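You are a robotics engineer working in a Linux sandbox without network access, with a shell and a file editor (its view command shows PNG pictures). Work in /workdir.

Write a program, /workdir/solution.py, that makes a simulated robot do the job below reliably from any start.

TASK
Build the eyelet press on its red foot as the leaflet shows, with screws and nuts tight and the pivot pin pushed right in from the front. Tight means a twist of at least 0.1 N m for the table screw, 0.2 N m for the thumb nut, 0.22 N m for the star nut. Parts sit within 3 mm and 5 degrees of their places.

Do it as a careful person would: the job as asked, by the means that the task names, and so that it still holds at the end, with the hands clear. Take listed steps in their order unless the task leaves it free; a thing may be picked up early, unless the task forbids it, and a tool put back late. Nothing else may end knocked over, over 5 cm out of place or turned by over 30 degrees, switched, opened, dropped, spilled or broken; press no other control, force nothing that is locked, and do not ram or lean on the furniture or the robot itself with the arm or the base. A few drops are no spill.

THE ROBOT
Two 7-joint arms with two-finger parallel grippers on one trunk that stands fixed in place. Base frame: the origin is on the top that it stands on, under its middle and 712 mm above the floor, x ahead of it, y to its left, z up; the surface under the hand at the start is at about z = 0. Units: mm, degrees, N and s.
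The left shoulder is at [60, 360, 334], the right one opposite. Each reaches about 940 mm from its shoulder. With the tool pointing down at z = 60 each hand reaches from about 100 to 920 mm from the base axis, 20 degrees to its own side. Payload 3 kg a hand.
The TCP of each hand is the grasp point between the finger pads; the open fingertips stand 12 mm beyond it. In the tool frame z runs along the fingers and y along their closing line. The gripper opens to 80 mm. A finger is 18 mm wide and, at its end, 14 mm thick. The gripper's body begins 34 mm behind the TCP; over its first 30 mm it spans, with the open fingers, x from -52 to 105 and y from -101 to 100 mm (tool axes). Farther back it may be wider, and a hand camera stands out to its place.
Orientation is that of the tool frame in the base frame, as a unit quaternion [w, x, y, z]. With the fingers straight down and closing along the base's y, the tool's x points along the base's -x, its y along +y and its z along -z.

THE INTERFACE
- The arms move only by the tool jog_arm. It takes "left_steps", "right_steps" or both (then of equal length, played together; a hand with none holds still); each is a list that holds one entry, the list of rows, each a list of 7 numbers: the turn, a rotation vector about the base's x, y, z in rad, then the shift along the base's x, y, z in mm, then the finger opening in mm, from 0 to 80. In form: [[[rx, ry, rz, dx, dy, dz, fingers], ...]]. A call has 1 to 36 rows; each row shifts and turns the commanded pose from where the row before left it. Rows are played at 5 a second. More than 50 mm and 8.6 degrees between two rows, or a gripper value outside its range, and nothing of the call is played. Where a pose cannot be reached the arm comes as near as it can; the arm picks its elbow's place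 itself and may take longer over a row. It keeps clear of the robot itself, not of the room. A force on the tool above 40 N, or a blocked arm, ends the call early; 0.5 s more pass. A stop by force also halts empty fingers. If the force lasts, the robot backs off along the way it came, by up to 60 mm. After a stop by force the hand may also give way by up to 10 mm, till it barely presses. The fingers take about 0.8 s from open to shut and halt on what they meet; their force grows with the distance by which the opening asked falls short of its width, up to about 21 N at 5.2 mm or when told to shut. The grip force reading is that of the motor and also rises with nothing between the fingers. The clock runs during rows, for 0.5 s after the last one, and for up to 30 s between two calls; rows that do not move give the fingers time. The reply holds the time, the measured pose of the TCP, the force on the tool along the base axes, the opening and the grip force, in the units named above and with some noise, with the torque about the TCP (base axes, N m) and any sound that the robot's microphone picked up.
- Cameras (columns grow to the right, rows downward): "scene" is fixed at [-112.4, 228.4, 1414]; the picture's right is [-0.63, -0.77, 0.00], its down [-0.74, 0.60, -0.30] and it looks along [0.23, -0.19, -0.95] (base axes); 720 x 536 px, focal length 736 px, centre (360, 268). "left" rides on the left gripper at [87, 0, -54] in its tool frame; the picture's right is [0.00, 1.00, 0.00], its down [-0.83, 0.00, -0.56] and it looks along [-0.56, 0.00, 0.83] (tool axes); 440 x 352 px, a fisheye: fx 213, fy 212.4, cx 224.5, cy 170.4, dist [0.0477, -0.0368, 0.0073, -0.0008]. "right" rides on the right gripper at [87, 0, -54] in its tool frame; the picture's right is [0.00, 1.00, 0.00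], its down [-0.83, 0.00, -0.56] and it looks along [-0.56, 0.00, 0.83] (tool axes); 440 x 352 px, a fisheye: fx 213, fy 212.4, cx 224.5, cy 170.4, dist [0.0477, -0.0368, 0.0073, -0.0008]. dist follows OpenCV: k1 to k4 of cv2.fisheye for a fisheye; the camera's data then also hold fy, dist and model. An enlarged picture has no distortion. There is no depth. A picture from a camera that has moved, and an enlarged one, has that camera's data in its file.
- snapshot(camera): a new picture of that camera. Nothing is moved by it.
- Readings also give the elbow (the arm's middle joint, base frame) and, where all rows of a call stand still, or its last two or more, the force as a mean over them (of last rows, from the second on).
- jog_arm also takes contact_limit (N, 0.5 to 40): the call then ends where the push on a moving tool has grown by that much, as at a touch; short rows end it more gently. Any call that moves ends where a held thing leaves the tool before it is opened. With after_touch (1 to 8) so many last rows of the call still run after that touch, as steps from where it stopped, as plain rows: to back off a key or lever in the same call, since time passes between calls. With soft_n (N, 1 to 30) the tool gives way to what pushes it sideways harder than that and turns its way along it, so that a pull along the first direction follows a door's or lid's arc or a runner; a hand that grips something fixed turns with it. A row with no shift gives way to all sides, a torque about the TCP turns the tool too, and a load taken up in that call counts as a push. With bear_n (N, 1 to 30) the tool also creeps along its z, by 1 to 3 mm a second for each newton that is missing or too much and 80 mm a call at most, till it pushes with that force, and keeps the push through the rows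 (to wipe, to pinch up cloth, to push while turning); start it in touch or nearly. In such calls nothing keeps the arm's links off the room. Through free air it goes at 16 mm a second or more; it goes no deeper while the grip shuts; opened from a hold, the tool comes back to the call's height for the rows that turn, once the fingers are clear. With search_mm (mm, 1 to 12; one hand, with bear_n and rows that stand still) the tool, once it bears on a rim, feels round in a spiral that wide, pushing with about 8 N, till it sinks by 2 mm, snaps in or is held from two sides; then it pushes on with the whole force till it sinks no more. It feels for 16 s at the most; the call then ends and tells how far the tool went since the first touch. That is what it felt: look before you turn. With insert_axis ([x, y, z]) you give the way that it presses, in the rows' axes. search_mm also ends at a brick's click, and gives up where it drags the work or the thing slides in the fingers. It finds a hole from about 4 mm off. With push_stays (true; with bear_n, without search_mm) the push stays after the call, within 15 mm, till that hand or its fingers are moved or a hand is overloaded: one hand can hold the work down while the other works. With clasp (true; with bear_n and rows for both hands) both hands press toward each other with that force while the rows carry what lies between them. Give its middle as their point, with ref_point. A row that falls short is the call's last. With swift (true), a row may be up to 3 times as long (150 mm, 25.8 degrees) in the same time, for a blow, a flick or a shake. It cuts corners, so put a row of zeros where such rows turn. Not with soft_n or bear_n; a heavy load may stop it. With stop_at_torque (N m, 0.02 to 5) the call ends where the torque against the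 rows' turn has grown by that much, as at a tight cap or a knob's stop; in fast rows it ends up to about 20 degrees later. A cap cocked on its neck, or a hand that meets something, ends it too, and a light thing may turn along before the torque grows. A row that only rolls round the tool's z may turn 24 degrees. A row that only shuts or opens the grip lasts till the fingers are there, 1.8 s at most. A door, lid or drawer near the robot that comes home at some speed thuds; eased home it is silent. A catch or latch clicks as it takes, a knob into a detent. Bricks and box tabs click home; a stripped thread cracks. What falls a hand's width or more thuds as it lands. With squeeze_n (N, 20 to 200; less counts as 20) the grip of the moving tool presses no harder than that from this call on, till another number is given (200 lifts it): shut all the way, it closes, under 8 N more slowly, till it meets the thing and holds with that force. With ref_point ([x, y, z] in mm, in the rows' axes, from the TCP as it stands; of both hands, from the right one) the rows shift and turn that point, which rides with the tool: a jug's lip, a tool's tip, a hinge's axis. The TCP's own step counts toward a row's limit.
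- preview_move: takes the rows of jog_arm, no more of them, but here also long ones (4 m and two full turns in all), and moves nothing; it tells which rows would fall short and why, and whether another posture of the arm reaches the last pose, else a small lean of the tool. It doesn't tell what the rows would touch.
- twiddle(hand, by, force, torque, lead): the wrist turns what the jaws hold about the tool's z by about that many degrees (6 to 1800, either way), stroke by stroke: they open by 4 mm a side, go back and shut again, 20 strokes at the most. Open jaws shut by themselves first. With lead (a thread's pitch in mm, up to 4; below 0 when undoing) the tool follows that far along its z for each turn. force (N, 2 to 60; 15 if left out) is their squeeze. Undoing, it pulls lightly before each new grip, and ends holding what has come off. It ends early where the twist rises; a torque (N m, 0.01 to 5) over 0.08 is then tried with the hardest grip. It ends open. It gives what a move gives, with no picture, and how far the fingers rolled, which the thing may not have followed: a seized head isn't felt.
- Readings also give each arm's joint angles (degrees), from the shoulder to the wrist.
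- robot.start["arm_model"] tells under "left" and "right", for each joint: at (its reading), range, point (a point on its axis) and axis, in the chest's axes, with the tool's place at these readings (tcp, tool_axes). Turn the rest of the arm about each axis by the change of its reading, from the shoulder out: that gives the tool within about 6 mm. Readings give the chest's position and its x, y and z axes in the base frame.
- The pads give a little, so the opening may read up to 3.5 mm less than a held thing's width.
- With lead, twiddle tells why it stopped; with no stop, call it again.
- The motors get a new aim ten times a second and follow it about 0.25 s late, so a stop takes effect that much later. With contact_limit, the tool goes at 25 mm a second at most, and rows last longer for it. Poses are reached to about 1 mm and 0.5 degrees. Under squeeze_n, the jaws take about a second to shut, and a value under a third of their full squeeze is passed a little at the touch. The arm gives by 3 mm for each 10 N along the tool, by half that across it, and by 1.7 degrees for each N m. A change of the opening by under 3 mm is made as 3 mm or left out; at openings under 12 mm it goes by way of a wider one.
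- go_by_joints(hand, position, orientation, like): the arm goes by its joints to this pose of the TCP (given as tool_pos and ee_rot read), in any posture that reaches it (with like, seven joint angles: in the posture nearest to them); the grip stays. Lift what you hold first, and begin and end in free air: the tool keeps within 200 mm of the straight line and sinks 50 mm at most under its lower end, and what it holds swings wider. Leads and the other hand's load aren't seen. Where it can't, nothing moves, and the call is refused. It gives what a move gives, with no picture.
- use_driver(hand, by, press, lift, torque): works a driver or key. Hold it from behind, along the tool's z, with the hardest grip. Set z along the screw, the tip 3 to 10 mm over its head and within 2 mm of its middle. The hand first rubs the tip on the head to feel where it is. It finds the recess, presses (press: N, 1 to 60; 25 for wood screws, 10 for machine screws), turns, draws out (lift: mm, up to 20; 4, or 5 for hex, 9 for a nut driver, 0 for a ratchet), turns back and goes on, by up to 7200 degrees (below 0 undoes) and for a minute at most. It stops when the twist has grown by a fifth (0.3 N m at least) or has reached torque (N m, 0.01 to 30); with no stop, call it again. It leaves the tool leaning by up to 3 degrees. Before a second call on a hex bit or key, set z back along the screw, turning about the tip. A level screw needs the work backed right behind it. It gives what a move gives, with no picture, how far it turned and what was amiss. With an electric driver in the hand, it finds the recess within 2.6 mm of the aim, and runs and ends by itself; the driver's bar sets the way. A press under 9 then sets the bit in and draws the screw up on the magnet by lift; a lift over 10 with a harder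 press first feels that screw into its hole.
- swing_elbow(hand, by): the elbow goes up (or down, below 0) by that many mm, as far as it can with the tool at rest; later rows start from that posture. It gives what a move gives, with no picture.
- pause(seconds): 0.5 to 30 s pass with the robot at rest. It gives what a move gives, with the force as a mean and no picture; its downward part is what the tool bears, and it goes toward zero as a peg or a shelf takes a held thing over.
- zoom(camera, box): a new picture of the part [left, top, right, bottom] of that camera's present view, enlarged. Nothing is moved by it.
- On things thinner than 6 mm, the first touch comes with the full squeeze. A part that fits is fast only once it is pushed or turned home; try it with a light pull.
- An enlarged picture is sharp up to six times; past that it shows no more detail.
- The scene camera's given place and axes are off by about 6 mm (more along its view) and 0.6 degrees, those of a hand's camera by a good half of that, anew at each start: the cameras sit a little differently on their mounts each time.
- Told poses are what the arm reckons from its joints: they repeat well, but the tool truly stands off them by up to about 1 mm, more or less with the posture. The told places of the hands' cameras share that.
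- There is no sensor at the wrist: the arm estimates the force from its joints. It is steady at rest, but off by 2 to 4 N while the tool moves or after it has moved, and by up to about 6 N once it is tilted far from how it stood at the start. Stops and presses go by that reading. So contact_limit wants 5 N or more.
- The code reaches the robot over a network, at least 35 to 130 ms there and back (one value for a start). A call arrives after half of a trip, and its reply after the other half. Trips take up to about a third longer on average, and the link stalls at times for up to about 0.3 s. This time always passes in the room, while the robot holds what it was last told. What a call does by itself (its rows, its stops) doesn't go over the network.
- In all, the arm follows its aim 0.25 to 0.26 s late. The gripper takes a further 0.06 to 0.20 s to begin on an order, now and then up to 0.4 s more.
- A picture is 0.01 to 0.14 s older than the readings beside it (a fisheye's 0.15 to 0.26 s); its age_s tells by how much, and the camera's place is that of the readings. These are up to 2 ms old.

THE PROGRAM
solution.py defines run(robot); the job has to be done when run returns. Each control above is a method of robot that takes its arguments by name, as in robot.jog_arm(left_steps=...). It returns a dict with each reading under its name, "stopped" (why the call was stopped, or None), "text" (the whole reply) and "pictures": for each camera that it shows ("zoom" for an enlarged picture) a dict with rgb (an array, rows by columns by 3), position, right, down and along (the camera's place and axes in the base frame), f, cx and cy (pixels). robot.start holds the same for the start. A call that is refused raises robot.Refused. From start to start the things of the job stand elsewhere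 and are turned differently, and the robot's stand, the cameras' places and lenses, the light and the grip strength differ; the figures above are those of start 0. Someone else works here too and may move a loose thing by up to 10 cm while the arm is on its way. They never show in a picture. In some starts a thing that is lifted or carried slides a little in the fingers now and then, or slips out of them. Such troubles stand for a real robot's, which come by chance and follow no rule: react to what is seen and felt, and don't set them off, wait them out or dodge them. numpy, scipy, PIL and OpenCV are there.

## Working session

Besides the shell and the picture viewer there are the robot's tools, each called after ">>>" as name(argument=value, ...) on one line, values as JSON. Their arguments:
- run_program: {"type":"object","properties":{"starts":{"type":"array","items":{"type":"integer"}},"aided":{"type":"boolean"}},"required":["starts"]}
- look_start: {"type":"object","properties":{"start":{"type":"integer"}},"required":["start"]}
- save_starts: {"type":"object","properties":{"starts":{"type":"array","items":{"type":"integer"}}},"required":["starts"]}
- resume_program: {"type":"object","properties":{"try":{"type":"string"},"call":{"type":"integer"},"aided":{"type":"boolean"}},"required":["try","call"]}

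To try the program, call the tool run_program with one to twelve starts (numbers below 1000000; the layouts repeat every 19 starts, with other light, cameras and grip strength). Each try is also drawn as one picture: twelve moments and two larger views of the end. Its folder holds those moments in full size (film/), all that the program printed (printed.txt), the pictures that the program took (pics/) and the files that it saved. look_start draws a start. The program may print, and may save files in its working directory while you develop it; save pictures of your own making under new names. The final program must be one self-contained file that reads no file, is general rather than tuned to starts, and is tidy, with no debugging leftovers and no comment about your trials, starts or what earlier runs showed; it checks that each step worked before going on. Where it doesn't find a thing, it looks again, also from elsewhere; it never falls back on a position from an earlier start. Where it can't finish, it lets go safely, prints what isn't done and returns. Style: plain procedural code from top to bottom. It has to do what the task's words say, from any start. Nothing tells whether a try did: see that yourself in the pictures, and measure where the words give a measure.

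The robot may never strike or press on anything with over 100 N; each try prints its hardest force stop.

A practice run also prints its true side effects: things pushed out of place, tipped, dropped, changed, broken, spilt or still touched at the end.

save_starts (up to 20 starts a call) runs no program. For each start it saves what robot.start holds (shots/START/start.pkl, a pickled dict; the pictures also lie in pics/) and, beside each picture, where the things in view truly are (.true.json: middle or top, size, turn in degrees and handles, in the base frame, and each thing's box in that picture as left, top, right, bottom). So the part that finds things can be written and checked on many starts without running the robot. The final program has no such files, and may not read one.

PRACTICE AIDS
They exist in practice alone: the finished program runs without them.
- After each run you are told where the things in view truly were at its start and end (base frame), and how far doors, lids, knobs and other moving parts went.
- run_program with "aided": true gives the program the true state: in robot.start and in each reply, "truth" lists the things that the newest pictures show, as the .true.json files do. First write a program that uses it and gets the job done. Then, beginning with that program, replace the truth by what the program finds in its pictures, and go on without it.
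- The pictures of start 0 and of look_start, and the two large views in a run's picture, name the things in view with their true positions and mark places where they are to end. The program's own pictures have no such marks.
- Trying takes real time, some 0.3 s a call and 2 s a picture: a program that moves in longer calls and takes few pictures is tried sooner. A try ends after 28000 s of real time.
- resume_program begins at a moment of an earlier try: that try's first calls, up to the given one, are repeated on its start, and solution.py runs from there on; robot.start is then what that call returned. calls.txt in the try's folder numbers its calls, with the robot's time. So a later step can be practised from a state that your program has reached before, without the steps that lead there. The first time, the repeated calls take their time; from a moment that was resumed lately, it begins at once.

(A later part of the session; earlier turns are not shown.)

```bash
cd /workdir && cat dev/job.py dev/parts.py
```

```text
# For each thread: its pitch, the degrees that a stroke may have, the height of the fingertips, and that of the part when it is down.
THREADS = dict(screw=(1., (240, 120, 70), 29, 10), thumb=(1., (70, 45), 40.5, 30), star=(1.25, (120, 70), 118, 110))
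NUTS = ('thumb', 'star')
# A stroke on a nut ends at a twist (N m) that is lowered from the first figure to the second if the fingers slip before it.
NUT_TWIST, LEAST_NUT_TWIST = .55, .3
# A nut bears on its seat once the twists of its strokes add up to this.
TWISTS_IN_ALL = 1.2
# Parts that are let go this far above their seats.
RELEASE = dict(tube=16, thumb=6, star=7.8)
# How far before their seats parts may meet a second rim that has to be felt round.
RIMS = dict(tube=[81.7], arm=[21.7], ram=[53.5])
# Parts that sit loose in their seats till another one is in.
SECURED_BY = dict(table='screw2', spring='ram', lever='pin')
# How far the things that others sit on may seem off their noted poses: sideways, in height, in tilt and in yaw.
GIVE = dict(foot=(1, .1, .01, .3), arm=(1, 1, .8, .8))
# Moves from the seat that the hand needs room for.
MOVES = dict(tube=[frame((0, 0, 13))], thumb=[frame((0, 0, 4.5))], star=[frame((0, 0, 3))], pin=[frame((0, -41, 0)), LEVEL])


def aim(hand, name, turn, way):
    """Lines the held part up just before its seat; gives the tool's pose with the part seated."""
    base, _, entry = SEATS[name]
    for _ in range(3):
        views = pictures(hand, seat_of(name)[:3, 3] - way * entry, 50) + check_hold(hand)
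        see_hold(hand, views, (.7, .3, .1, .3, .3, .3))
        seen = settle(base, state['things'][base], views + regard(hand, base, state['things'][base]), GIVE[base])[0]
        target = seen @ SEATS[name][1] @ turn @ inv(state['held'][hand][1])
        ready = frame(-way * (entry + 4)) @ target
        done = alike(tool(hand), ready, 2.5, 1)
        line_up(hand, ready)
        if done:
            break
    return target


def probe(hand, target):
    """Lowers the tool to the target or, lifting it between the tries, to a spot close by. Tells if it got down."""
    for spot in [(0, 0), *disc(2.6, sides=6)[[0, 2, 4, 1, 3, 5]], *disc(4.8, sides=9)]:
        glide(hand, raised(tool(hand), max(0, 6 - (tool(hand) - target)[2, 3])), 3)
        line_up(hand, frame((*spot, 6)) @ target, .4, .01)
        advance(hand, -UP, 8.5, 6, 1)
        log('   probe', spot, (tool(hand) - target)[:3, 3])
        if (tool(hand) - target)[2, 3] < 2:
            return not slipped_out(hand)
    return False


def set_screw_in(hand, name, target):
    """Sets a screw into the hole of the loose table, and with that hole into the one in the foot. Tells if it got there."""
    table, hole = state['things']['table'], seat_of(name)[:3, 3]
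    seen, score, sight = settle('table', table, pictures(hand, hole + 12 * UP, 50) + regard(hand, 'table', table), (2, .1, .01, 3))
    off = (carry(seen @ inv(table), hole) - (target @ state['held'][hand][1])[:3, 3]) * [1, 1, 0]
    log('   off', off)
    if score < .2 and sight > .5:
        raise Trouble('the table has shifted')
    upper, lower = (.7, .5) if np.linalg.norm(off) < 2 else (1, 0)
    return probe(hand, frame(upper * off + 8 * UP) @ target) and probe(hand, frame(lower * off) @ target)


def wiggle(hand, way, radius):
    """Presses the held part along the way while it circles and turns to and fro a little."""
    angles = np.arange(12) * np.pi / 5
    path = radius * np.c_[np.outer(.013 * np.sin(2 * angles), way), spin(unit(np.cross(way, (1, 2, 3))), way, angles)]
    jog(hand, [STILL] * 3 + list(np.diff([STILL, *path, STILL], axis=0)), bear_n=10, insert_axis=way.tolist())


def push_home(hand, name, target, way):
    """Moves the part along the way till the tool is at the target; on a rim it feels for the opening. Tells if it got there."""
    def left():
        return (target - tool(hand))[:3, 3] @ way
    release, rims, radii = RELEASE.get(name, 0), [SEATS[name][2], *RIMS.get(name, [])], [2., 1.4, .7]
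    while True:
        advance(hand, way, max(0, left() - release + (0 if name == 'tube' else 3)))
        astray = left() > SEATS[name][2] - 3 and not alike(frame(way * left()) @ tool(hand), target, 3.5, 181) and SEATS[name][2] not in rims
        if left() < release + 2 or astray or not radii or slipped_out(hand):
            return left() < release + 2 and alike(frame(way * left()) @ tool(hand), target, 8, 181) and not slipped_out(hand)
        log('   stuck, left %.1f' % left())
        met = [rim for rim in rims if -2.5 < left() - rim < 3.5]
        if met:
            rims.remove(met[0])
            jog(hand, [STILL] * 5, bear_n=10, search_mm=4, insert_axis=way.tolist())
        else:
            wiggle(hand, way, radii.pop())
        log('   pushed, left %.1f' % left())


def stroke(hand, start, degrees, opening, **options):
    """Grips, turns (slowly, if up to a torque), opens and goes back. Gives the degrees turned and the twist that was felt."""
    count = int(np.ceil(degrees / (3.5 if options else 20)))
    line_up(hand, start, .7, .01)
    jog(hand, [[*STILL, 0]])
    stopped = jog(hand, [[0, 0, -np.radians(degrees) / count, 0, 0, 0]] * count, **options)
    turned, twist = (yaw_of(start @ FLIP) - yaw_of(tool(hand) @ FLIP) + 60) % 360 - 60, read(hand, 'ft_torque')[2]
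    jog(hand, [[*STILL, opening], STILL, STILL])
    twist = options['stop_at_torque'] if options and 'torque' in (stopped or '') else twist - read(hand, 'ft_torque')[2]
    log('   stroke %.0f %.2f' % (turned, twist))
    count = int(np.ceil(max(turned, 1) / 20))
    jog(hand, [[0, 0, np.radians(turned) / count, 0, 0, 0]] * count + [STILL])
    return turned, twist


def height_over(hand, name, seat, guess):
    """How far above its seat the camera sees a part, or the guess if it doesn't see it well."""
    pose = raised(seat, guess)
    pose, score, _ = settle(name, pose, regard(hand, name, pose), (.5, .5, 3, .01, .01, 30 * (name == 'star') + .01), about=pose)
    return (pose - seat)[2, 3] if score > .25 else guess


def come_to_turn(name, seat):
    """Takes a hand down round a screw or nut, to where its strokes begin; gives the plan and the seat as that hand sees it."""
    _, strokes, tips, down = THREADS[kind(name)]
    grip, width = frame((0, 0, tips + 12 - down)) @ FLIP, GRIPS[kind(name)][-1][3]
    places = [(0, seat @ frame(yaw=yaw)) for yaw in range(0, 360, 5)]

    def plan_for(things, limit=45.):
        best = None
        for (more, degrees), hand in product(zip((0, 10, 20), strokes), HANDS):
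            moves = [frame(yaw=-turn) for turn in np.linspace(0, degrees, 2 + degrees // 20)]
            plan = reach(hand, name, places, grip, width - 3, scenes_for(hand, without(things, name)), moves, limit=limit - more)
            if plan:
                best, limit = dict(plan, degrees=degrees), plan['cost'] + more
        return best
    plan = plan_for(state['things'])
    for _ in range(2):
        plan = plan or make_room(name, [], 55, plan_for) and plan_for(state['things'])
    plan = plan or plan_for(state['things'], np.inf)
    if not plan:
        raise Trouble(f'no way to turn the {name}')
    log(short(plan), plan['degrees'])
    hand = plan['hand']
    set_fingers(hand, plan['width'] + PLAY)
    go_to_top(plan)
    go_in(plan, plan['bend'])
    shift = seen_shift(hand, 'foot', seat[:3, 3])
    start = shift @ plan['place'] @ grip
    line_up(hand, raised(start, 18), .4)
    if advance(hand, -UP, 18 if name in NUTS else 22, 6, 1):
        start = raised(start, (tool(hand) - start)[2, 3] + 1.5)
    if abs(start[2, 3] - tips - 12) > 3.5:
        raise Trouble(f'the fingers met something at the {name}')
    return dict(plan, start=start), shift @ seat


def run_down(name):
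    """Turns a part down its thread with the fingers, stroke by stroke: a screw till it is down, a nut till it is tight."""
    pitch, _, _, down = THREADS[kind(name)]
    home = raised(seat_of(name), down - SEATS[name][1][2, 3])
    plan, seat = come_to_turn(name, home)
    hand, opening, count, done = plan['hand'], plan['width'] + PLAY, 0, False
    limit, twists, reached = NUT_TWIST, 0, []
    due = seen = (state['things'][name] - home)[2, 3]
    while not done and due > -7:
        count += 1
        start = raised(plan['start'], 0 if name in NUTS else max(0, min(due, seen) - 2))
        if name in NUTS and min(due, seen + .5) < .7:
            # The strokes differ in length, so that they don't all end between two ribs.
            turned, twist = stroke(hand, start, min(plan['degrees'], 65) - 5 * (count % 6), opening, stop_at_torque=limit)
            twists += twist
            if twist >= limit:
                reached.append(limit)
            elif twists > TWISTS_IN_ALL or due < -3:
                limit = max(limit - .02, LEAST_NUT_TWIST)
        else:
            turned, _ = stroke(hand, start, np.clip(max(due, seen - .7) * 360 / pitch, 45, plan['degrees']), opening)
        due, seen = np.array([due, seen]) - pitch * max(turned, 15) / 360
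        if count % 4 == 0 or due < .1:
            seen = height_over(hand, name, seat, max(seen, 0))
        log('   height %.1f %.1f' % (due, seen))
        done = due < .1 and seen < 1.2 and (name not in NUTS or len(reached) >= 3)
        state['things'][name] = raised(home, 0 if done else max(due, seen, 0))
    withdraw(plan, name)
    if not done:
        raise Trouble(f'the {name} did not go down its thread or did not get tight')
    if reached:
        print(f'{name} nut: tightened with {reached[-1]:.2f} N m')


def rests_at(name):
    """The pose of a part that has just been put in."""
    return raised(seat_of(name), RELEASE[name] if name in NUTS else 0)


def seen_at(name, place, views):
    pose, score, sight = settle(name, place, views, (1.5, 2, 2, 2))
    return sight > .1 and score > (.32 if name == 'spring' else .25) and alike(pose, place, 6, 6)


def check_seat(name, views):
    """Notes the part as built in if these views, or closer ones, show it in its place."""
    place = state['things'][name]
    if not (views and seen_at(name, place, views)):
        views = close_views(name, place)
        if not seen_at(name, place, views):
            forget(name)
            raise Trouble(f'the {name} is not in its seat')
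    state['placed'].append(name)


def straighten(name):
    """Brings a part that is pinned at one end into line, with the fingers loosely round it."""
    pose, best = state['things'][name], None
    seat = min((place for _, place in equals(name, seat_of(name))), key=lambda place: np.abs(place - pose)[:3, :3].sum())
    for (drawback, grip, width), hand in product(grips_of(name), HANDS):
        if firm(grip) and (name != 'lever' or grip[0, 3] < -80):
            best = reach(hand, name, [(drawback, pose)], grip, width + 10, scenes_for(hand, without(state['things'], name)),
                         [LEVEL, inv(pose) @ seat], limit=best['cost'] if best else 70) or best
    if best:
        hand = best['hand']
        set_fingers(hand, best['width'] + PLAY)
        go_to_top(best)
        go_in(best, best['bend'])
        shift = seen_shift(hand, 'foot', state['things']['foot'][:3, 3])
        line_up(hand, shift @ pose @ best['grip'], .5)
        set_fingers(hand, best['width'] - 9)
        glide(hand, shift @ seat @ best['grip'], 2, 2, contact_limit=8)
        set_fingers(hand, best['width'] + PLAY)
        state['things'][name] = seat
        withdraw(best, name)


def mount(name):
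    """Fetches a part and puts it in its seat."""
    if name == 'table' and 'screw1' in state['placed'] and not alike(state['things'].get(name, seat_of(name)), seat_of(name), 2.5, 181):
        straighten(name)
    for sunk, (_, place) in product(range(7 if kind(name) in THREADS else 1), equals(name, rests_at(name))):
        if name in state['things'] and alike(state['things'][name], raised(place, -sunk), 2.5, 9):
            state['things'][name] = raised(place, -sunk)
            return check_seat(name, [])
    entry, moves = SEATS[name][2], MOVES.get(name, [LEVEL])
    way = seat_of(name)[:3, 1] if name == 'pin' else -UP
    rise, goals = 25 if name == 'pin' else max(25, entry + 6) - moves[0][2, 3], equals(name, seat_of(name))
    suits = upright if name in NUTS else firm
    if holder(name) and not suits(inv(state['held'][holder(name)][1])):
        raise NoWay(f'the {name} cannot be put in as it is held')
    hand = holder(name) or fetch(name, goals, moves, rise, suits)
    mark('held ' + name)
    plan = bring(hand, goals, moves, rise)
    careful(hand, frame(-way * (entry + 5)) @ plan['place'] @ inv(state['held'][hand][1]), 2)
    turn = inv(seat_of(name)) @ plan['place']
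    target = aim(hand, name, turn, way)
    if not (set_screw_in(hand, name, target) if kind(name) == 'screw' else push_home(hand, name, target, way)):
        glide(hand, frame(-way * (entry + 5 + (tool(hand) - target)[:3, 3] @ way)) @ tool(hand), 5, 2, contact_limit=25)
        check_hold(hand, pressed=True)
        raise Trouble(f'the {name} did not go home')
    if name == 'pin':
        advance(hand, way, 5, 16)
    log('left', (target - tool(hand))[:3, 3] @ way)
    let_go(hand)
    state['things'][name] = rests_at(name) @ turn
    check_seat(name, withdraw(plan, name))


def clear_ground(name):
    """Moves the parts away that would be hard to take once this one is built in."""
    later = list(SEATS)[list(SEATS).index(name) + 1:]
    for other in later:
        future = {**state['things'], name: seat_of(name)}
        if other in future and not in_holder(other):
            near = cKDTree(points_of({name: future[name]})[:, :2]).query(future[other][:2, 3])[0] < 150
            if near and not plan_aside(other, future, 30):
                set_aside(other, 55)


STEPS = [(take_stock, 'parts'), (mount, 'table'), (mount, 'screw1'), (mount, 'screw2'), (run_down, 'screw2'), (run_down, 'screw1'),
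         (drive, 'screw1'), (drive, 'screw2'), (put_back, 'driver'), (mount, 'anvil'), (mount, 'guide'),
         (mount, 'thumb'), (run_down, 'thumb'), (mount, 'tube'), (clear_ground, 'arm'), (mount, 'arm'), (mount, 'spring'), (mount, 'collar'),
         (mount, 'ram'), (mount, 'star'), (run_down, 'star'), (mount, 'lever'), (mount, 'pin'), (straighten, 'lever')]


def back_off(hand):
    """Takes the hand back into free air the way it came, and notes if a thing has slipped out of it."""
    plan = state['plans'].pop(hand, None)
    if slipped_out(hand):
        name, hold = state['held'].pop(hand)
        state['trail'][name].insert(0, frame(ball_of(name, tool(hand) @ hold)[:3] * [1, 1, 0]) @ grounded(name, LEVEL))
        state['tried'] = None
    if plan:
        if tool(hand)[2, 3] < plan['bend'][2, 3]:
            glide(hand, raised(tool(hand), (plan['bend'] - tool(hand))[2, 3]), 5, contact_limit=20)
        for pose in [*plan['corners'], plan['top']]:
            if pose[2, 3] > tool(hand)[2, 3] - 10:
                glide(hand, frame((pose - tool(hand))[:3, 3]) @ tool(hand), 5, 2, contact_limit=20)
    if hand not in state['held']:
        set_fingers(hand, max(state['opening'][hand], 30.))


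def empty_hands():
    for hand, (name, _) in list(state['held'].items()):
        if name == 'driver':
            put_back(name)
        else:
            put_aside(hand)


def recover(step, trouble, tries):
    """After a step that went wrong: hands clear, a thing that is still held put down if need be, and a new look round."""
    for hand in HANDS:
        back_off(hand)
    if isinstance(trouble, Blocked) and state['tried']:
        state['failed'].append(state['tried'])
    state['tried'] = None
    for part in list(state['placed']):
        stubborn = step == (run_down, part) and tries % 2 == 0
        if stubborn or SECURED_BY.get(part, part) not in state['placed']:
            state['placed'].remove(part)
            state['done'].remove(STEPS.index((mount, part)))
        if stubborn:
            forget(part)
    if tries % 2 == 0 or isinstance(trouble, NoWay):
        empty_hands()
    if state['done'] and not state['held']:
        refresh()


def steps_left():
    return [index for index in range(len(STEPS)) if index not in state['done']]


def work():
    """Takes the steps in their order; one that goes wrong is tried again, but not for ever."""
    tries, trouble, index = [0] * len(STEPS), None, 0
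    while steps_left() and max(tries) < 9:
        try:
            if trouble:
                recover(STEPS[index], trouble, tries[index])
            trouble, index = None, steps_left()[0]
            action, name = STEPS[index]
            action(name)
            state['done'].add(index)
            mark(action.__name__ + ' ' + name)
        except (Trouble, state['robot'].Refused) as caught:
            trouble = caught
            tries[index] += 1
            print(f'{STEPS[index][1]}: {trouble}')
            log('TROUBLE', STEPS[index][0].__name__, STEPS[index][1], trouble)
            mark('trouble')


def run(robot):
    begin(robot)
    work()
    for action, *hand in [(back_off, 'left'), (back_off, 'right'), (empty_hands,), (park, 'left'), (park, 'right')]:
        try:
            action(*hand)
        except (Trouble, robot.Refused) as trouble:
            print(f'while clearing up: {trouble}')
    for index in steps_left():
        print('not done:', STEPS[index][0].__name__.replace('_', ' '), STEPS[index][1])
SIDEWAYS, OTHER_SIDE, LENGTHWAYS = frame(roll=90), frame(roll=-90), frame(tilt=90)
SHEET, CAGE = frame(tilt=-63.2), frame((0, 0, 265), tilt=-90)
CHEEK = [[34.3, 22], [66.3, 22], [66.3, 71], [59.3, 78], [41.3, 78], [34.3, 71]]
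STAR = disc(2, sides=48) * (17.25 + 1.93 * np.cos(np.arange(48) * np.pi / 4))[:, None]
MODELS = dict(
    foot=build(prism(oblong(194, 84, 50, 0, 12), 1, 19), prism(oblong(190, 80, 50), 19, 20, ''), hole(disc(10.3), 20),
               *[hole(disc(5.8, x), 20) for x in (-28, 28)],
               *[prism(disc(10.4, x, side * y), 20, 24.3, 't', weight=.3) for x, y in ((-33, 35), (137, 31)) for side in (1, -1)],
               prism(disc(6.1, 63), 20, 40.4, 's'), prism(oblong(20, 20, 117), 20, 98.5, 'bs', weight=2),
               prism(oblong(16.5, 16.5, 117), 98.5, 101.7, 't'), prism(disc(8, 117), 101.7, 121.2, 's'), gap=4),
    tray=build(prism(oblong(199, 148), 0, 8, 'tb'), prism(oblong(90.7, 32, -50, 52, 4), 8, 17.5, 't'),
               prism(oblong(32, 32, 22.2, 52, 4), 8, 19.8, 't'), hole(disc(10.4, 22.2, 52), 19.8),
               prism(oblong(32, 32, 72.1, 52, 4), 8, 37.5, 't'), prism(oblong(11.7, 23.8, -24), 8, 13, 't'),
               *[prism(oblong(7.3, 6, x, y), 8, 20.5, 't') for x in (61.5, 78) for y in (-36.5, -50.3)], gap=5),
    leaflet=build(prism(oblong(54, 123, 46, -134, 7), -1, 0, 't', SHEET, 2), prism(oblong(297, 420, 148.5), -2, 0, 't', SHEET),
                  *[hole(oblong(88, 80, 141 + 88 * row, 80 * column), 0, SHEET, .5) for row in (0, 1) for column in range(-2, 3)],
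                  *[hole(oblong(88, width, 53, y), 0, SHEET, .5) for width, y in ((80, 160), (160, 40), (160, -120))], gap=10),
    fan=build(prism(disc(40, 10, -75), 40, 42, '', CAGE),
              *lathed(CAGE, (-5, 200, ''), (28, 268, '')), prism(disc(268), 28, 38, 't', CAGE, 3),
              *lathed(CAGE, (38, 268, ''), (73, 185, 't'), (81, 90, 't')),
              prism(disc(100), -110, -5, '', CAGE), prism(disc(205, -10), 0, 22, 't'),
              prism(disc(60, 40), 22, 220, ''), prism(disc(70, -62), 22, 55, ''), gap=12),
    driver=build(*lathed(LENGTHWAYS, (-25, 24.8, ''), (-8, 25.5, 'bs'), (-3, 23, 's'), (0, 16, 'st')),
                 *lathed(LENGTHWAYS, (-103, 18, ''), (-100, 26, 'bs'), (-95, 31, 's'), (-88, 32.5, 'st'), (-58, 32.5, 's'),
                         (-40, 29.5, 's'), (-25, 24.8, 's')),
                 prism(disc(6), 0, 86, 'st', LENGTHWAYS), *lathed(LENGTHWAYS, (86, 5.6, ''), (97, 5.4, 's'), (101, 1.5, 's'))),
    table=build(prism(oblong(80, 54, corner=4.2), 0, 8), hole(disc(10.9), 8), *[hole(disc(6.65, x), 8) for x in (-28, 28)]),
    screw=build(prism(disc(11), 18, 21.3), prism(disc(5.9), 1, 18, 's'), prism(disc(9), 21.3, 22, ''), prism(disc(4), 0, 1, ''), gap=2),
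    anvil=build(prism(disc(20), 20.5, 30), prism(disc(9.8), 0, 20.5, 's'), prism(disc(5), 30, 34, 't', weight=.3)),
    guide=build(prism(oblong(36, 48, corner=2), 0, 10), prism(oblong(5, 48, -15.5), 10, 18, 'ts'), hole(disc(6.6, 4), 10)),
    thumb=build(prism(disc(25.8), 6.8, 16), prism(disc(15), 0, 6.8, 'bs'), hole(disc(6.3), 16)),
    tube=build(prism(oblong(32, 32, corner=3.4), 0, 60), hole(oblong(20.9, 20.9), 60)),
    arm=build(prism(oblong(156, 34, 59, 0, 7.8), 0, 21.6), hole(oblong(20.6, 20.6, 117), 21.6), hole(disc(13), 22),
              prism(disc(30.9, sides=12), 21.6, 24.6, 't'), prism(CHEEK, 6.7, 12.7, at=SIDEWAYS),
              prism(CHEEK, -12.7, -6.7, at=SIDEWAYS), prism(oblong(3, 13.4, 35.8), 22, 56.9, 't'),
              hole(disc(8.8, 50.3, 65), 12.7, SIDEWAYS), hole(disc(8.8, 50.3, -65), 12.7, OTHER_SIDE)),
    spring=build(prism(disc(22.2), .5, 24.5), hole(disc(15), 24.5), prism(disc(19), 0, .5, '')),
    collar=build(prism(disc(32), 0, 8), hole(disc(9), 8)),
    ram=build(prism(disc(22), 79.5, 88), prism(disc(11.8), 0, 79.5, 's')),
    star=build(prism(STAR, 5, 16), prism(disc(18), 0, 5, 'bs'), hole(disc(8.5), 16)),
    lever=build(prism(disc(17.6), -130, -76, 'bs', LENGTHWAYS), prism(oblong(64, 11.8, -44), -7, 7, 'tb'),
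                prism([[-8, -12], [8, -12], [12, -8], [12, 8], [8, 12], [-8, 12], [-12, 8], [-12, -8]], -5.9, 5.9, at=SIDEWAYS),
                hole(disc(9), 5.9, SIDEWAYS), hole(disc(9), 5.9, OTHER_SIDE)),
    pin=build(prism(disc(19), 0, 12, at=SIDEWAYS), prism(disc(8), -36, 0, 's', SIDEWAYS)),
)
NEUTRAL = (-.05, .03)
COLOURS = dict(leaflet=((-1.3, -.4), (.15, .7), (.02, .3)), fan=((-.7, .2), (-.7, -.15), (-.2, .05)),
               foot=((-1.3, -.7), (.4, .7), (.15, .35)), arm=((-1.35, -.7), (.35, .65), (.12, .3)),
               tray=((-.9, -.2), (.55, 1.1), (-.25, -.05)), driver=((-.9, -.2), (-.8, -.3), (-.05, .2)),
               table=((-.95, -.4), (0, .18), NEUTRAL), collar=((-.95, -.4), (0, .18), NEUTRAL),
               screw=((-1, -.2), (0, .25), NEUTRAL), ram=((-.9, -.2), (0, .2), NEUTRAL),
               guide=((-.6, .3), (0, .22), NEUTRAL), spring=((-1.3, -.6), (-.55, -.25), (-.03, .08)),
               anvil=((-1.15, -.4), (.6, 1.15), (-.27, -.1)), thumb=((-1.15, -.4), (.6, 1.15), (-.27, -.1)),
               pin=((-.8, -.2), (.9, 1.3), (-.45, -.28)), tube=((-1.6, -.8), (-.08, .1), NEUTRAL),
               star=((-1.6, -.85), (-.08, .1), NEUTRAL), lever=((-1.7, -.95), (-.08, .1), NEUTRAL))
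# The guide is as pale as the top, so it is also told by its hole: the middles of the two mouths, and the way along z that they face.
DARK_HOLES = dict(guide=[((4, 0, 10), 1), ((4, 0, 0), -1)])
LEVEL, ALL_ROUND = np.eye(4), range(0, 360, 4)
# The poses of things that are the right way up, and the yaws in which they are looked for.
UPRIGHT = dict(foot=[(LEVEL, ALL_ROUND)], tray=[(LEVEL, ALL_ROUND)], leaflet=[(LEVEL, range(-20, 21, 2))],
               fan=[(LEVEL, range(-30, 51, 5))], driver=[(frame((0, 0, 12.3), tilt=3.5), range(0, 360, 3))],
               table=[(LEVEL, range(0, 180, 6))], guide=[(LEVEL, range(0, 360, 9))], tube=[(LEVEL, range(0, 90, 10))],
               arm=[(LEVEL, ALL_ROUND)], star=[(LEVEL, range(0, 60, 12))], anvil=[(LEVEL, [0]), (frame((0, 0, 8)), [0])],
               lever=[(frame((0, 0, height), tilt=-1.3), ALL_ROUND) for height in (12.3, 20.3)],
               pin=[(frame((0, 0, 9.4), roll=-8.7), range(0, 360, 10))],
               **{name: [(LEVEL, [0])] for name in ('thumb', 'spring', 'collar', 'screw', 'ram')})
# The tilts and rolls in which parts may come to rest when they fall.
FALLEN = dict(screw=[(81.5, 0), (55, 0), (180, 0)], anvil=[(76, 0), (90, 0), (152, 0)], thumb=[(51.5, 0), (90, 0), (180, 0)],
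              guide=[(90, 0), (-90, 0), (14.5, 180), (0, 90), (0, -90)], tube=[(90, 0)], arm=[(0, 92), (0, -92)], spring=[(90, 0)],
              ram=[(86.3, 0), (180, 0)], star=[(0, 90), (180, 0)], lever=[(2, 90)], pin=[(0, 90)])
# These lie on their sides, at a height and a slope that have to be seen.
LYING = ('lever', 'driver')
# The axes of round things.
AXES = dict(driver=0, pin=1, **dict.fromkeys(('screw', 'anvil', 'thumb', 'spring', 'collar', 'ram'), 2))
# The score from which a thing counts as found, where it isn't the usual one.
SURE = dict(leaflet=.28, fan=.28, tray=.28, driver=.27)
# The leaflet's order: what each part sits on, its seat there, and how far before the seat it first meets something.
SEATS = dict(table=('foot', frame((0, 0, 20)), 0), screw1=('foot', frame((-28, 0, 16)), 12), screw2=('foot', frame((28, 0, 16)), 12),
             anvil=('foot', frame((0, 0, 7.5)), 20.5), guide=('foot', frame((59, 0, 20)), 20.5),
             thumb=('foot', frame((63, 0, 30)), 10.5), tube=('foot', frame((117, 0, 20)), 101.5),
             arm=('foot', frame((0, 0, 80)), 41.5), spring=('arm', frame((0, 0, 22)), 3),
             collar=('foot', frame((117, 0, 102)), 19.5), ram=('arm', frame((0, 0, -31.5)), 79.5),
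             star=('foot', frame((117, 0, 110)), 11.5), lever=('arm', frame((50.3, 0, 65)), 25),
             pin=('arm', frame((50.3, -12.7, 65)), 36))
```

```bash
cd /workdir && sed -n 110,206p runs/075_start147/log.txt | cut -c1-220; ls runs/075_start147 | head -30; cat dev/offl.py; cat tmp/t5.py
```

```text
[318 354s]    fit screw1 [173, 174] hold d [-0.19 -0.02 -0.  ] [-0.01 -0.   -0.  ] score 0.57 sight 0.88
[319 354s]    fit foot [173, 174, 175]  d [0.11 0.03 0.  ] [0.   0.   0.01] score 0.48 sight 0.48
[325 361s] aim right screw1 (0.0 -0.0 -0.0 | -60.0 0.0 0.0) [-0. -0. -1.]  -> (334.0 92.7 43.1 | 29.9 0.3 -180.0) cpu 0.3
[327 361s]    fit table [176, 177]  d [-0.25  0.42  0.02] [-0.   0.   0.1] score 0.70 sight 1.05
[327 361s]    off [-0.4   0.39  0.  ]
[331 367s]    probe (0, 0) [-0.43 -0.3  -1.9 ]
[338 376s]   > jog_arm stopped in row 9 (right hand): the force on the tool changed by as much as was asked; the commanded pose now lies on the row's line, as far along as the tool got
[338 376s]    probe (0, 0) [ 0.09 -0.42  0.2 ]
[338 376s] set_screw_in right screw1 (334.0 92.7 43.1 | 29.9 0.3 -180.0)  -> True cpu 0.1
[338 376s] left 0.19532035440201412
[343 384s]    fit screw1 [178, 179]  d [0.09 0.13 0.17] [-0.1  -0.06 -0.01] score 0.59 sight 1.16
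[343 384s] MARK mount screw1
[343 384s] plan_move screw2 <dict> <24> [(0.0 0.0 0.0 | 0.0 0.0 0.0)] 25.00 <function firm at 0x7f52278d6a20> 36  -> <left tilt 0 cost 1 1 wait -45 at (412.5 -203.3 35.0 | -124.8 0.0 0.0) top [ 413. -203.  160.]> cpu 0.5
[351 397s]    fit screw2 [180]  d [ 0.68  0.66 -0.  ] [-0.  0.  0.] score 0.42 sight 0.62
[353 402s]    fit screw2 [181]  d [ 0.1  -0.58 -0.  ] [0. 0. 0.] score 0.56 sight 0.63
[358 410s]    fit screw2 [182] hold d [-0.42 -0.02 -0.01] [ 0.01 -0.02  0.  ] score 0.50 sight 0.22
[360 416s]   > jog_arm heard: thud / stopped in row 21 (left hand): the held thing left the tool; the commanded pose is now the measured one
[360 416s] take screw2 <left tilt 0 cost 1 1 wait -45 at (412.5 -203.3 35.0 | -124.8 0.0 0.0) top [ 413. -203.  160.]> RAISED Blocked('the left hand was stopped: stopped in row 21 (left hand): the held thing left the too
[360 416s] TROUBLE mount screw2 the left hand was stopped: stopped in row 21 (left hand): the held thing left the tool; the commanded pose is now the measured one
[360 416s] MARK trouble
[449 452s]    fit tray [190, 246, 213, 229]  d [ 0.14 -0.15  0.  ] [ 0.   -0.    0.11] score 0.59 sight 3.05
[449 452s]    fit driver [186, 211, 227, 243, 199]  d [ 0.2  -0.05 -0.  ] [-0.    0.    0.13] score 0.49 sight 4.91
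[449 452s]    fit table [192, 215, 231, 247, 202]  d [0.08 0.47 0.  ] [0.   0.   0.05] score 0.72 sight 4.36
[449 452s]    fit anvil [191, 202, 214, 230, 247]  d [ 0.1  -0.32 -0.  ] [ 0.  0. -0.] score 0.59 sight 5.00
[449 452s]    fit guide [200, 227, 212, 187]  d [-0.2  -0.02  0.  ] [-0.   -0.   -0.05] score 0.58 sight 4.00
[449 452s]    fit thumb [199, 185, 210, 226, 243]  d [-0.24  0.04 -0.  ] [ 0. -0.  0.] score 0.63 sight 5.00
[449 452s]    fit tube [196, 206, 221, 237]  d [ 0.28 -0.12 -0.  ] [ 0.   -0.   -0.01] score 0.59 sight 3.87
[449 452s]    fit arm [202, 215, 231, 192]  d [-0.28 -0.07 -0.  ] [0.   0.   0.01] score 0.54 sight 4.00
[449 452s]    fit spring [193, 203, 216, 232]  d [ 0.15  0.04 -0.  ] [ 0.   -0.    0.01] score 0.43 sight 4.00
[449 452s]    fit collar [232, 187, 212, 200]  d [ 0.08 -0.1  -0.  ] [-0. -0. -0.] score 0.55 sight 4.00
[449 452s]    fit star [210, 226, 243, 185]  d [-0.08  0.03  0.  ] [ 0.   -0.    0.15] score 0.61 sight 4.00
[449 452s]    fit lever [190, 234, 250, 218]  d [-0.2  0.2 -0. ] [-0.   -0.   -0.05] score 0.61 sight 3.80
[449 452s] MARK search screw2
[449 452s]    found screw2 (599.4 -299.7 2.6 | 90.3 81.5 -0.0) 0.63 0.61 0.52 0.48 0.42 0.40 0.37 0.37 0.35 0.34
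[460 477s]    found screw2 (409.2 -286.7 11.1 | 170.0 81.5 -0.0) 0.55 0.39 0.32 0.22 0.20 0.14
[460 477s]    found screw2 (412.9 -282.7 23.1 | 169.7 81.5 0.0) 0.33 0.25 0.24 0.24 0.23 0.12
[460 477s]    found screw2 (439.1 -271.8 30.4 | 89.0 55.0 0.0) 0.26 0.26 0.26 0.22 0.20 0.14
[460 477s]    found screw2 (404.3 -291.2 1.0 | 149.9 55.0 0.0) 0.44 0.31 0.24 0.23 0.19 0.14
[460 477s] EXAMINE screw2 [ 402.83 -285.13   11.  ] views 254 256 0.50 (409.3 -286.6 10.8 | 170.2 81.5 -0.0) 0.46 (409.2 -286.7 11.0 | 166.4 81.6 -3.6)
[460 477s] RESULT screw2 ('(409.3 -286.6 10.8 | -9.8 -81.5 0.0)', array([ 398.24, -283.47,   13.7 ]))
[460 477s] refresh  -> None cpu 20.9
[472 505s]    fit table [257, 258]  d [-0.08  0.48  0.37] [-0.02  0.02  0.2 ] score 0.72 sight 1.81
[472 505s] MARK mount table
[472 505s] plan_move screw2 <dict> <24> [(0.0 0.0 0.0 | 0.0 0.0 0.0)] 25.00 <function firm at 0x7f52278d6a20> 36  -> None cpu 1.2
[472 505s] plan_move screw2 <dict> <32> {limit=36 anyhow=False} -> None cpu 1.3
[472 505s] plan_move screw2 <dict> <32> {limit=36 anyhow=True} -> None cpu 2.1
[472 505s] plan_move screw2 <dict> <24> [(0.0 0.0 0.0 | 0.0 0.0 0.0)] 25.00 <function firm at 0x7f52278d6a20> 55  -> None cpu 1.2
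[472 505s] plan_move screw2 <dict> <32> {limit=55 anyhow=False} -> None cpu 1.3
[472 505s] plan_move screw2 <dict> <32> {limit=55 anyhow=True} -> None cpu 3.2
[472 505s] plan_push screw2 <dict> 55  -> None cpu 16.9
[472 505s] push_aside screw2 55  -> False cpu 16.9
[472 505s] plan_move screw2 <dict> <24> [(0.0 0.0 0.0 | 0.0 0.0 0.0)] 25.00 <function firm at 0x7f52278d6a20> 55  -> None cpu 1.0
[472 505s] plan_move screw2 <dict> <32> {limit=55 anyhow=False} -> None cpu 1.1
[472 505s] plan_move screw2 <dict> <32> {limit=55 anyhow=True} -> None cpu 2.9
[472 505s] plan_move screw2 <dict> <24> [(0.0 0.0 0.0 | 0.0 0.0 0.0)] 25.00 <function firm at 0x7f52278d6a20> 55  -> None cpu 1.1
[472 505s] plan_move screw2 <dict> <32> {limit=55 anyhow=False} -> None cpu 1.3
[472 505s] plan_move screw2 <dict> <32> {limit=55 anyhow=True} -> None cpu 3.1
[472 505s] plan_move screw2 <dict> <24> [(0.0 0.0 0.0 | 0.0 0.0 0.0)] 25.00 <function firm at 0x7f52278d6a20> 55  -> None cpu 1.1
[472 505s] plan_move screw2 <dict> <32> {limit=55 anyhow=False} -> None cpu 1.3
[472 505s] plan_move screw2 <dict> <32> {limit=55 anyhow=True} -> None cpu 3.1
[472 505s] plan_move screw2 <dict> <24> [(0.0 0.0 0.0 | 0.0 0.0 0.0)] 25.00 <function firm at 0x7f52278d6a20> 55  -> None cpu 1.2
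[472 505s] plan_move screw2 <dict> <32> {limit=55 anyhow=False} -> None cpu 1.3
[472 505s] plan_move screw2 <dict> <32> {limit=55 anyhow=True} -> None cpu 3.0
[472 505s] plan_move screw2 <dict> <24> [(0.0 0.0 0.0 | 0.0 0.0 0.0)] 25.00 <function firm at 0x7f52278d6a20> 55  -> None cpu 1.1
[472 505s] plan_move screw2 <dict> <32> {limit=55 anyhow=False} -> None cpu 1.2
[472 505s] plan_move screw2 <dict> <32> {limit=55 anyhow=True} -> None cpu 2.8
[472 505s] plan_move screw2 <dict> <24> [(0.0 0.0 0.0 | 0.0 0.0 0.0)] 25.00 <function firm at 0x7f52278d6a20> 55  -> None cpu 1.1
[472 505s] plan_move screw2 <dict> <32> {limit=55 anyhow=False} -> None cpu 1.2
[472 505s] plan_move screw2 <dict> <32> {limit=55 anyhow=True} -> None cpu 2.9
[472 505s] make_room screw2 <24> 55 <function fetch.<locals>.any_plan_for at 0x7f5224467f60>  -> False cpu 33.0
[472 505s] plan_move screw2 <dict> <24> [(0.0 0.0 0.0 | 0.0 0.0 0.0)] 25.00 <function firm at 0x7f52278d6a20> 100  -> None cpu 1.1
[472 505s] plan_move screw2 <dict> <32> {limit=100 anyhow=False} -> None cpu 1.3
[472 505s] plan_move screw2 <dict> <32> {limit=100 anyhow=True} -> None cpu 3.1
[472 505s] plan_push screw2 <dict> 100  -> None cpu 16.4
[472 505s] push_aside screw2 100  -> False cpu 16.4
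[472 505s] plan_move screw2 <dict> <24> [(0.0 0.0 0.0 | 0.0 0.0 0.0)] 25.00 <function firm at 0x7f52278d6a20> 100  -> None cpu 1.1
[472 505s] plan_move screw2 <dict> <32> {limit=100 anyhow=False} -> None cpu 1.2
[472 505s] plan_move screw2 <dict> <32> {limit=100 anyhow=True} -> None cpu 3.1
[472 505s] plan_move screw2 <dict> <24> [(0.0 0.0 0.0 | 0.0 0.0 0.0)] 25.00 <function firm at 0x7f52278d6a20> 100  -> None cpu 1.1
[472 505s] plan_move screw2 <dict> <32> {limit=100 anyhow=False} -> None cpu 1.3
[472 505s] plan_move screw2 <dict> <32> {limit=100 anyhow=True} -> None cpu 3.1
[472 505s] plan_move screw2 <dict> <24> [(0.0 0.0 0.0 | 0.0 0.0 0.0)] 25.00 <function firm at 0x7f52278d6a20> 100  -> None cpu 1.0
[472 505s] plan_move screw2 <dict> <32> {limit=100 anyhow=False} -> None cpu 1.2
[472 505s] plan_move screw2 <dict> <32> {limit=100 anyhow=True} -> None cpu 2.9
[472 505s] plan_move screw2 <dict> <24> [(0.0 0.0 0.0 | 0.0 0.0 0.0)] 25.00 <function firm at 0x7f52278d6a20> 100  -> None cpu 1.1
[472 505s] plan_move screw2 <dict> <32> {limit=100 anyhow=False} -> None cpu 1.2
[472 505s] plan_move screw2 <dict> <32> {limit=100 anyhow=True} -> None cpu 3.1
[472 505s] plan_move screw2 <dict> <24> [(0.0 0.0 0.0 | 0.0 0.0 0.0)] 25.00 <function firm at 0x7f52278d6a20> 100  -> None cpu 1.1
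[472 505s] plan_move screw2 <dict> <32> {limit=100 anyhow=False} -> None cpu 1.2
[472 505s] plan_move screw2 <dict> <32> {limit=100 anyhow=True} -> None cpu 2.9
[472 505s] plan_move screw2 <dict> <24> [(0.0 0.0 0.0 | 0.0 0.0 0.0)] 25.00 <function firm at 0x7f52278d6a20> 100  -> None cpu 1.0
[472 505s] plan_move screw2 <dict> <32> {limit=100 anyhow=False} -> None cpu 1.3
[472 505s] plan_move screw2 <dict> <32> {limit=100 anyhow=True} -> None cpu 2.9
[472 505s] make_room screw2 <24> 100 <function fetch.<locals>.any_plan_for at 0x7f522757e980>  -> False cpu 33.0
[472 505s] TROUBLE mount screw2 no way to take the screw2
[472 505s] MARK trouble
[559 571s]    fit tray [266, 322, 292, 279, 307]  d [ 0.1  -0.06  0.01] [ 0.   -0.    0.01] score 0.60 sight 4.00
calls.txt
dump.pkl
film
film.png
log.txt
pics
printed.txt
solution.py
# offline: loads all final modules; restore(run, mark) sets state from a dump
import pickle,time,sys,glob,os
for f in 'head geo kin mod parts fit see body io plan find change survey grasp handle drive job'.split():
    if os.path.exists(f'/workdir/dev/{f}.py'): exec(compile(open(f'/workdir/dev/{f}.py').read(),f+'.py','exec'))
np.set_printoptions(precision=2,suppress=True,linewidth=170)
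def pp(T): return '(%.1f %.1f %.1f | %.1f %.1f %.1f)' % (*T[:3, 3], *Rotation.from_matrix(T[:3, :3]).as_euler('ZYX', degrees=True))
def dumpof(run): return pickle.load(open(glob.glob(f'/workdir/runs/{run}*/dump.pkl')[-1] if '_' not in str(run) else f'/workdir/runs/{run}/dump.pkl','rb'))
def restore(d,mark=-1):
    m=d['marks'][mark] if isinstance(mark,int) else [x for x in d['marks'] if x[0]==mark][-1]
    state.clear();state.update(pickle.loads(pickle.dumps(m[2])));state.setdefault('reading',{});state.setdefault('whites',dict(left=[],right=[],scene=[]))
def vw(w):
    rgb=cv2.imdecode(w['jpg'],1);t=w['told']
    v=make_view(w['camera'],dict(rgb=rgb,position=t[:3,3],right=t[:3,0],down=t[:3,1],along=t[:3,2],f=w['f'],cx=w['centre'][0],cy=w['centre'][1]))
    return dict(w,tone=v['tone'],rgb=rgb)
def overlay(v,items=(),k=1,things=None):
    im=cv2.resize((255*(v['rgb']/255.)**.7).astype(np.uint8)[:,:,::-1],None,fx=k,fy=k,interpolation=cv2.INTER_CUBIC)
    for n,T in items:
        w=screened(v,n,T,things if things is not None else dict(items));m=model_of(n);to=inv(eye_of(v))@T
        for u in project(v,carry(to,m['points'][in_sight(m,w,to,w['blockers'])])): cv2.circle(im,tuple(int(a) for a in (u*k-.5)*16),10,(0,255,0),-1,cv2.LINE_AA,4)
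    cv2.putText(im,'%s %s'%(v['camera'],v.get('n')),(im.shape[1]//2-40,14),0,.5,(255,0,255),1)
    return im
def sheet(ims,out='tmp/a.png',cols=4,size=440):
    ims=[cv2.resize(i[:,(i.shape[1]-i.shape[0])//2:][:,:i.shape[0]],(size,size),interpolation=cv2.INTER_AREA) for i in ims]
    while len(ims)%cols: ims.append(ims[0]*0)
    cv2.imwrite(out,np.vstack([np.hstack(ims[i:i+cols]) for i in range(0,len(ims),cols)]))
exec(open('/workdir/dev/offl.py').read())
LAY=pickle.load(open('tmp/layouts.pkl','rb'))
state.update(things=dict(LAY[5]),held={},width={},homes={},trail={},placed=[],reading={h+'_joint angles':[-45,-30,0,115,0,95,0] for h in HANDS},failed=[],doubted=[])
T=state['things']
for n in list(SEATS)[:7]: T[n]=seat_of(n)
for n in ('leaflet','lever','tray','foot'): print(n,pp(T[n]))
def diag(T,name='tube',grips=None,places=None):
  for hand in HANDS:
    scenes=scenes_for(hand,without(T,name)); around=scenes[0][2]
    solids = np.r_[np.c_[around['points'], np.zeros(len(around['points']))], STAND]
    solids = solids[np.linalg.norm((solids[:, :3] - T[name][:3, 3])[:, :2], axis=1) < 420]
    for dr,g,w in grips or grips_of(name):
        for c,pl in places or takeable(name,T[name],w):
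            P=pl@g
            gap=min(hand_gap(raised(P,h),w+PLAY,solids) for h in (0,18))
            if gap>0.3 and len(inverse(hand,P)):
                r=reach(hand,name,[(0,pl)],g,w,scenes,rise=18)
                print(hand,'dr %.0f'%dr,'x %.0f'%g[0,3],pp(P),'gap %.1f'%gap,'ik',len(inverse(hand,P)),'post %.1f'%posture_for(hand,[P],around)[0], 'reach',r and round(r['cost'],1))
diag(T,'lever')
print(plan_aside('lever',T,55))
for run in ('073_start138','065_start119'):
    d=dumpof(run); restore(d,0); print({n:pp(state['things'][n]) for n in ('leaflet','lever','foot')})
```

```bash
cd /workdir && cat tmp/crop.py; python tmp/crop.py 075_start147 440 462 398,-285,12 70
```

```text
exec(open('dev/offl.py').read())
r=glob.glob(f'runs/{sys.argv[1]}*')[0][5:];d=dumpof(r);restore(d)
a,b=int(sys.argv[2]),int(sys.argv[3]);p=np.array([float(x) for x in sys.argv[4].split(',')]);R=float(sys.argv[5]) if len(sys.argv)>5 else 70
ims=[]
for w in d['views']:
    if a<=w['call']<=b:
        v=vw(w);c=carry(inv(eye_of(v)),p)
        if c[2]<20: continue
        u=project(v,c[None])[0];h,wd=v['rgb'].shape[:2]
        if 10<u[0]<wd-10 and 10<u[1]<h-10:
            s=int(R*v['f']/c[2]);im=cv2.getRectSubPix((255*(v['rgb']/255.)**.7).astype(np.uint8)[:,:,::-1],(2*s,2*s),tuple(map(float,u)))
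            im=cv2.resize(im,(400,400),interpolation=cv2.INTER_CUBIC);cv2.putText(im,'%s %d c%d'%(v['camera'],w['n'],w['call']),(5,15),0,.5,(255,0,255),1);ims.append(im)
print(len(ims))
sheet(ims[:int(os.environ.get('N',8))],cols=4,size=360)
8
```

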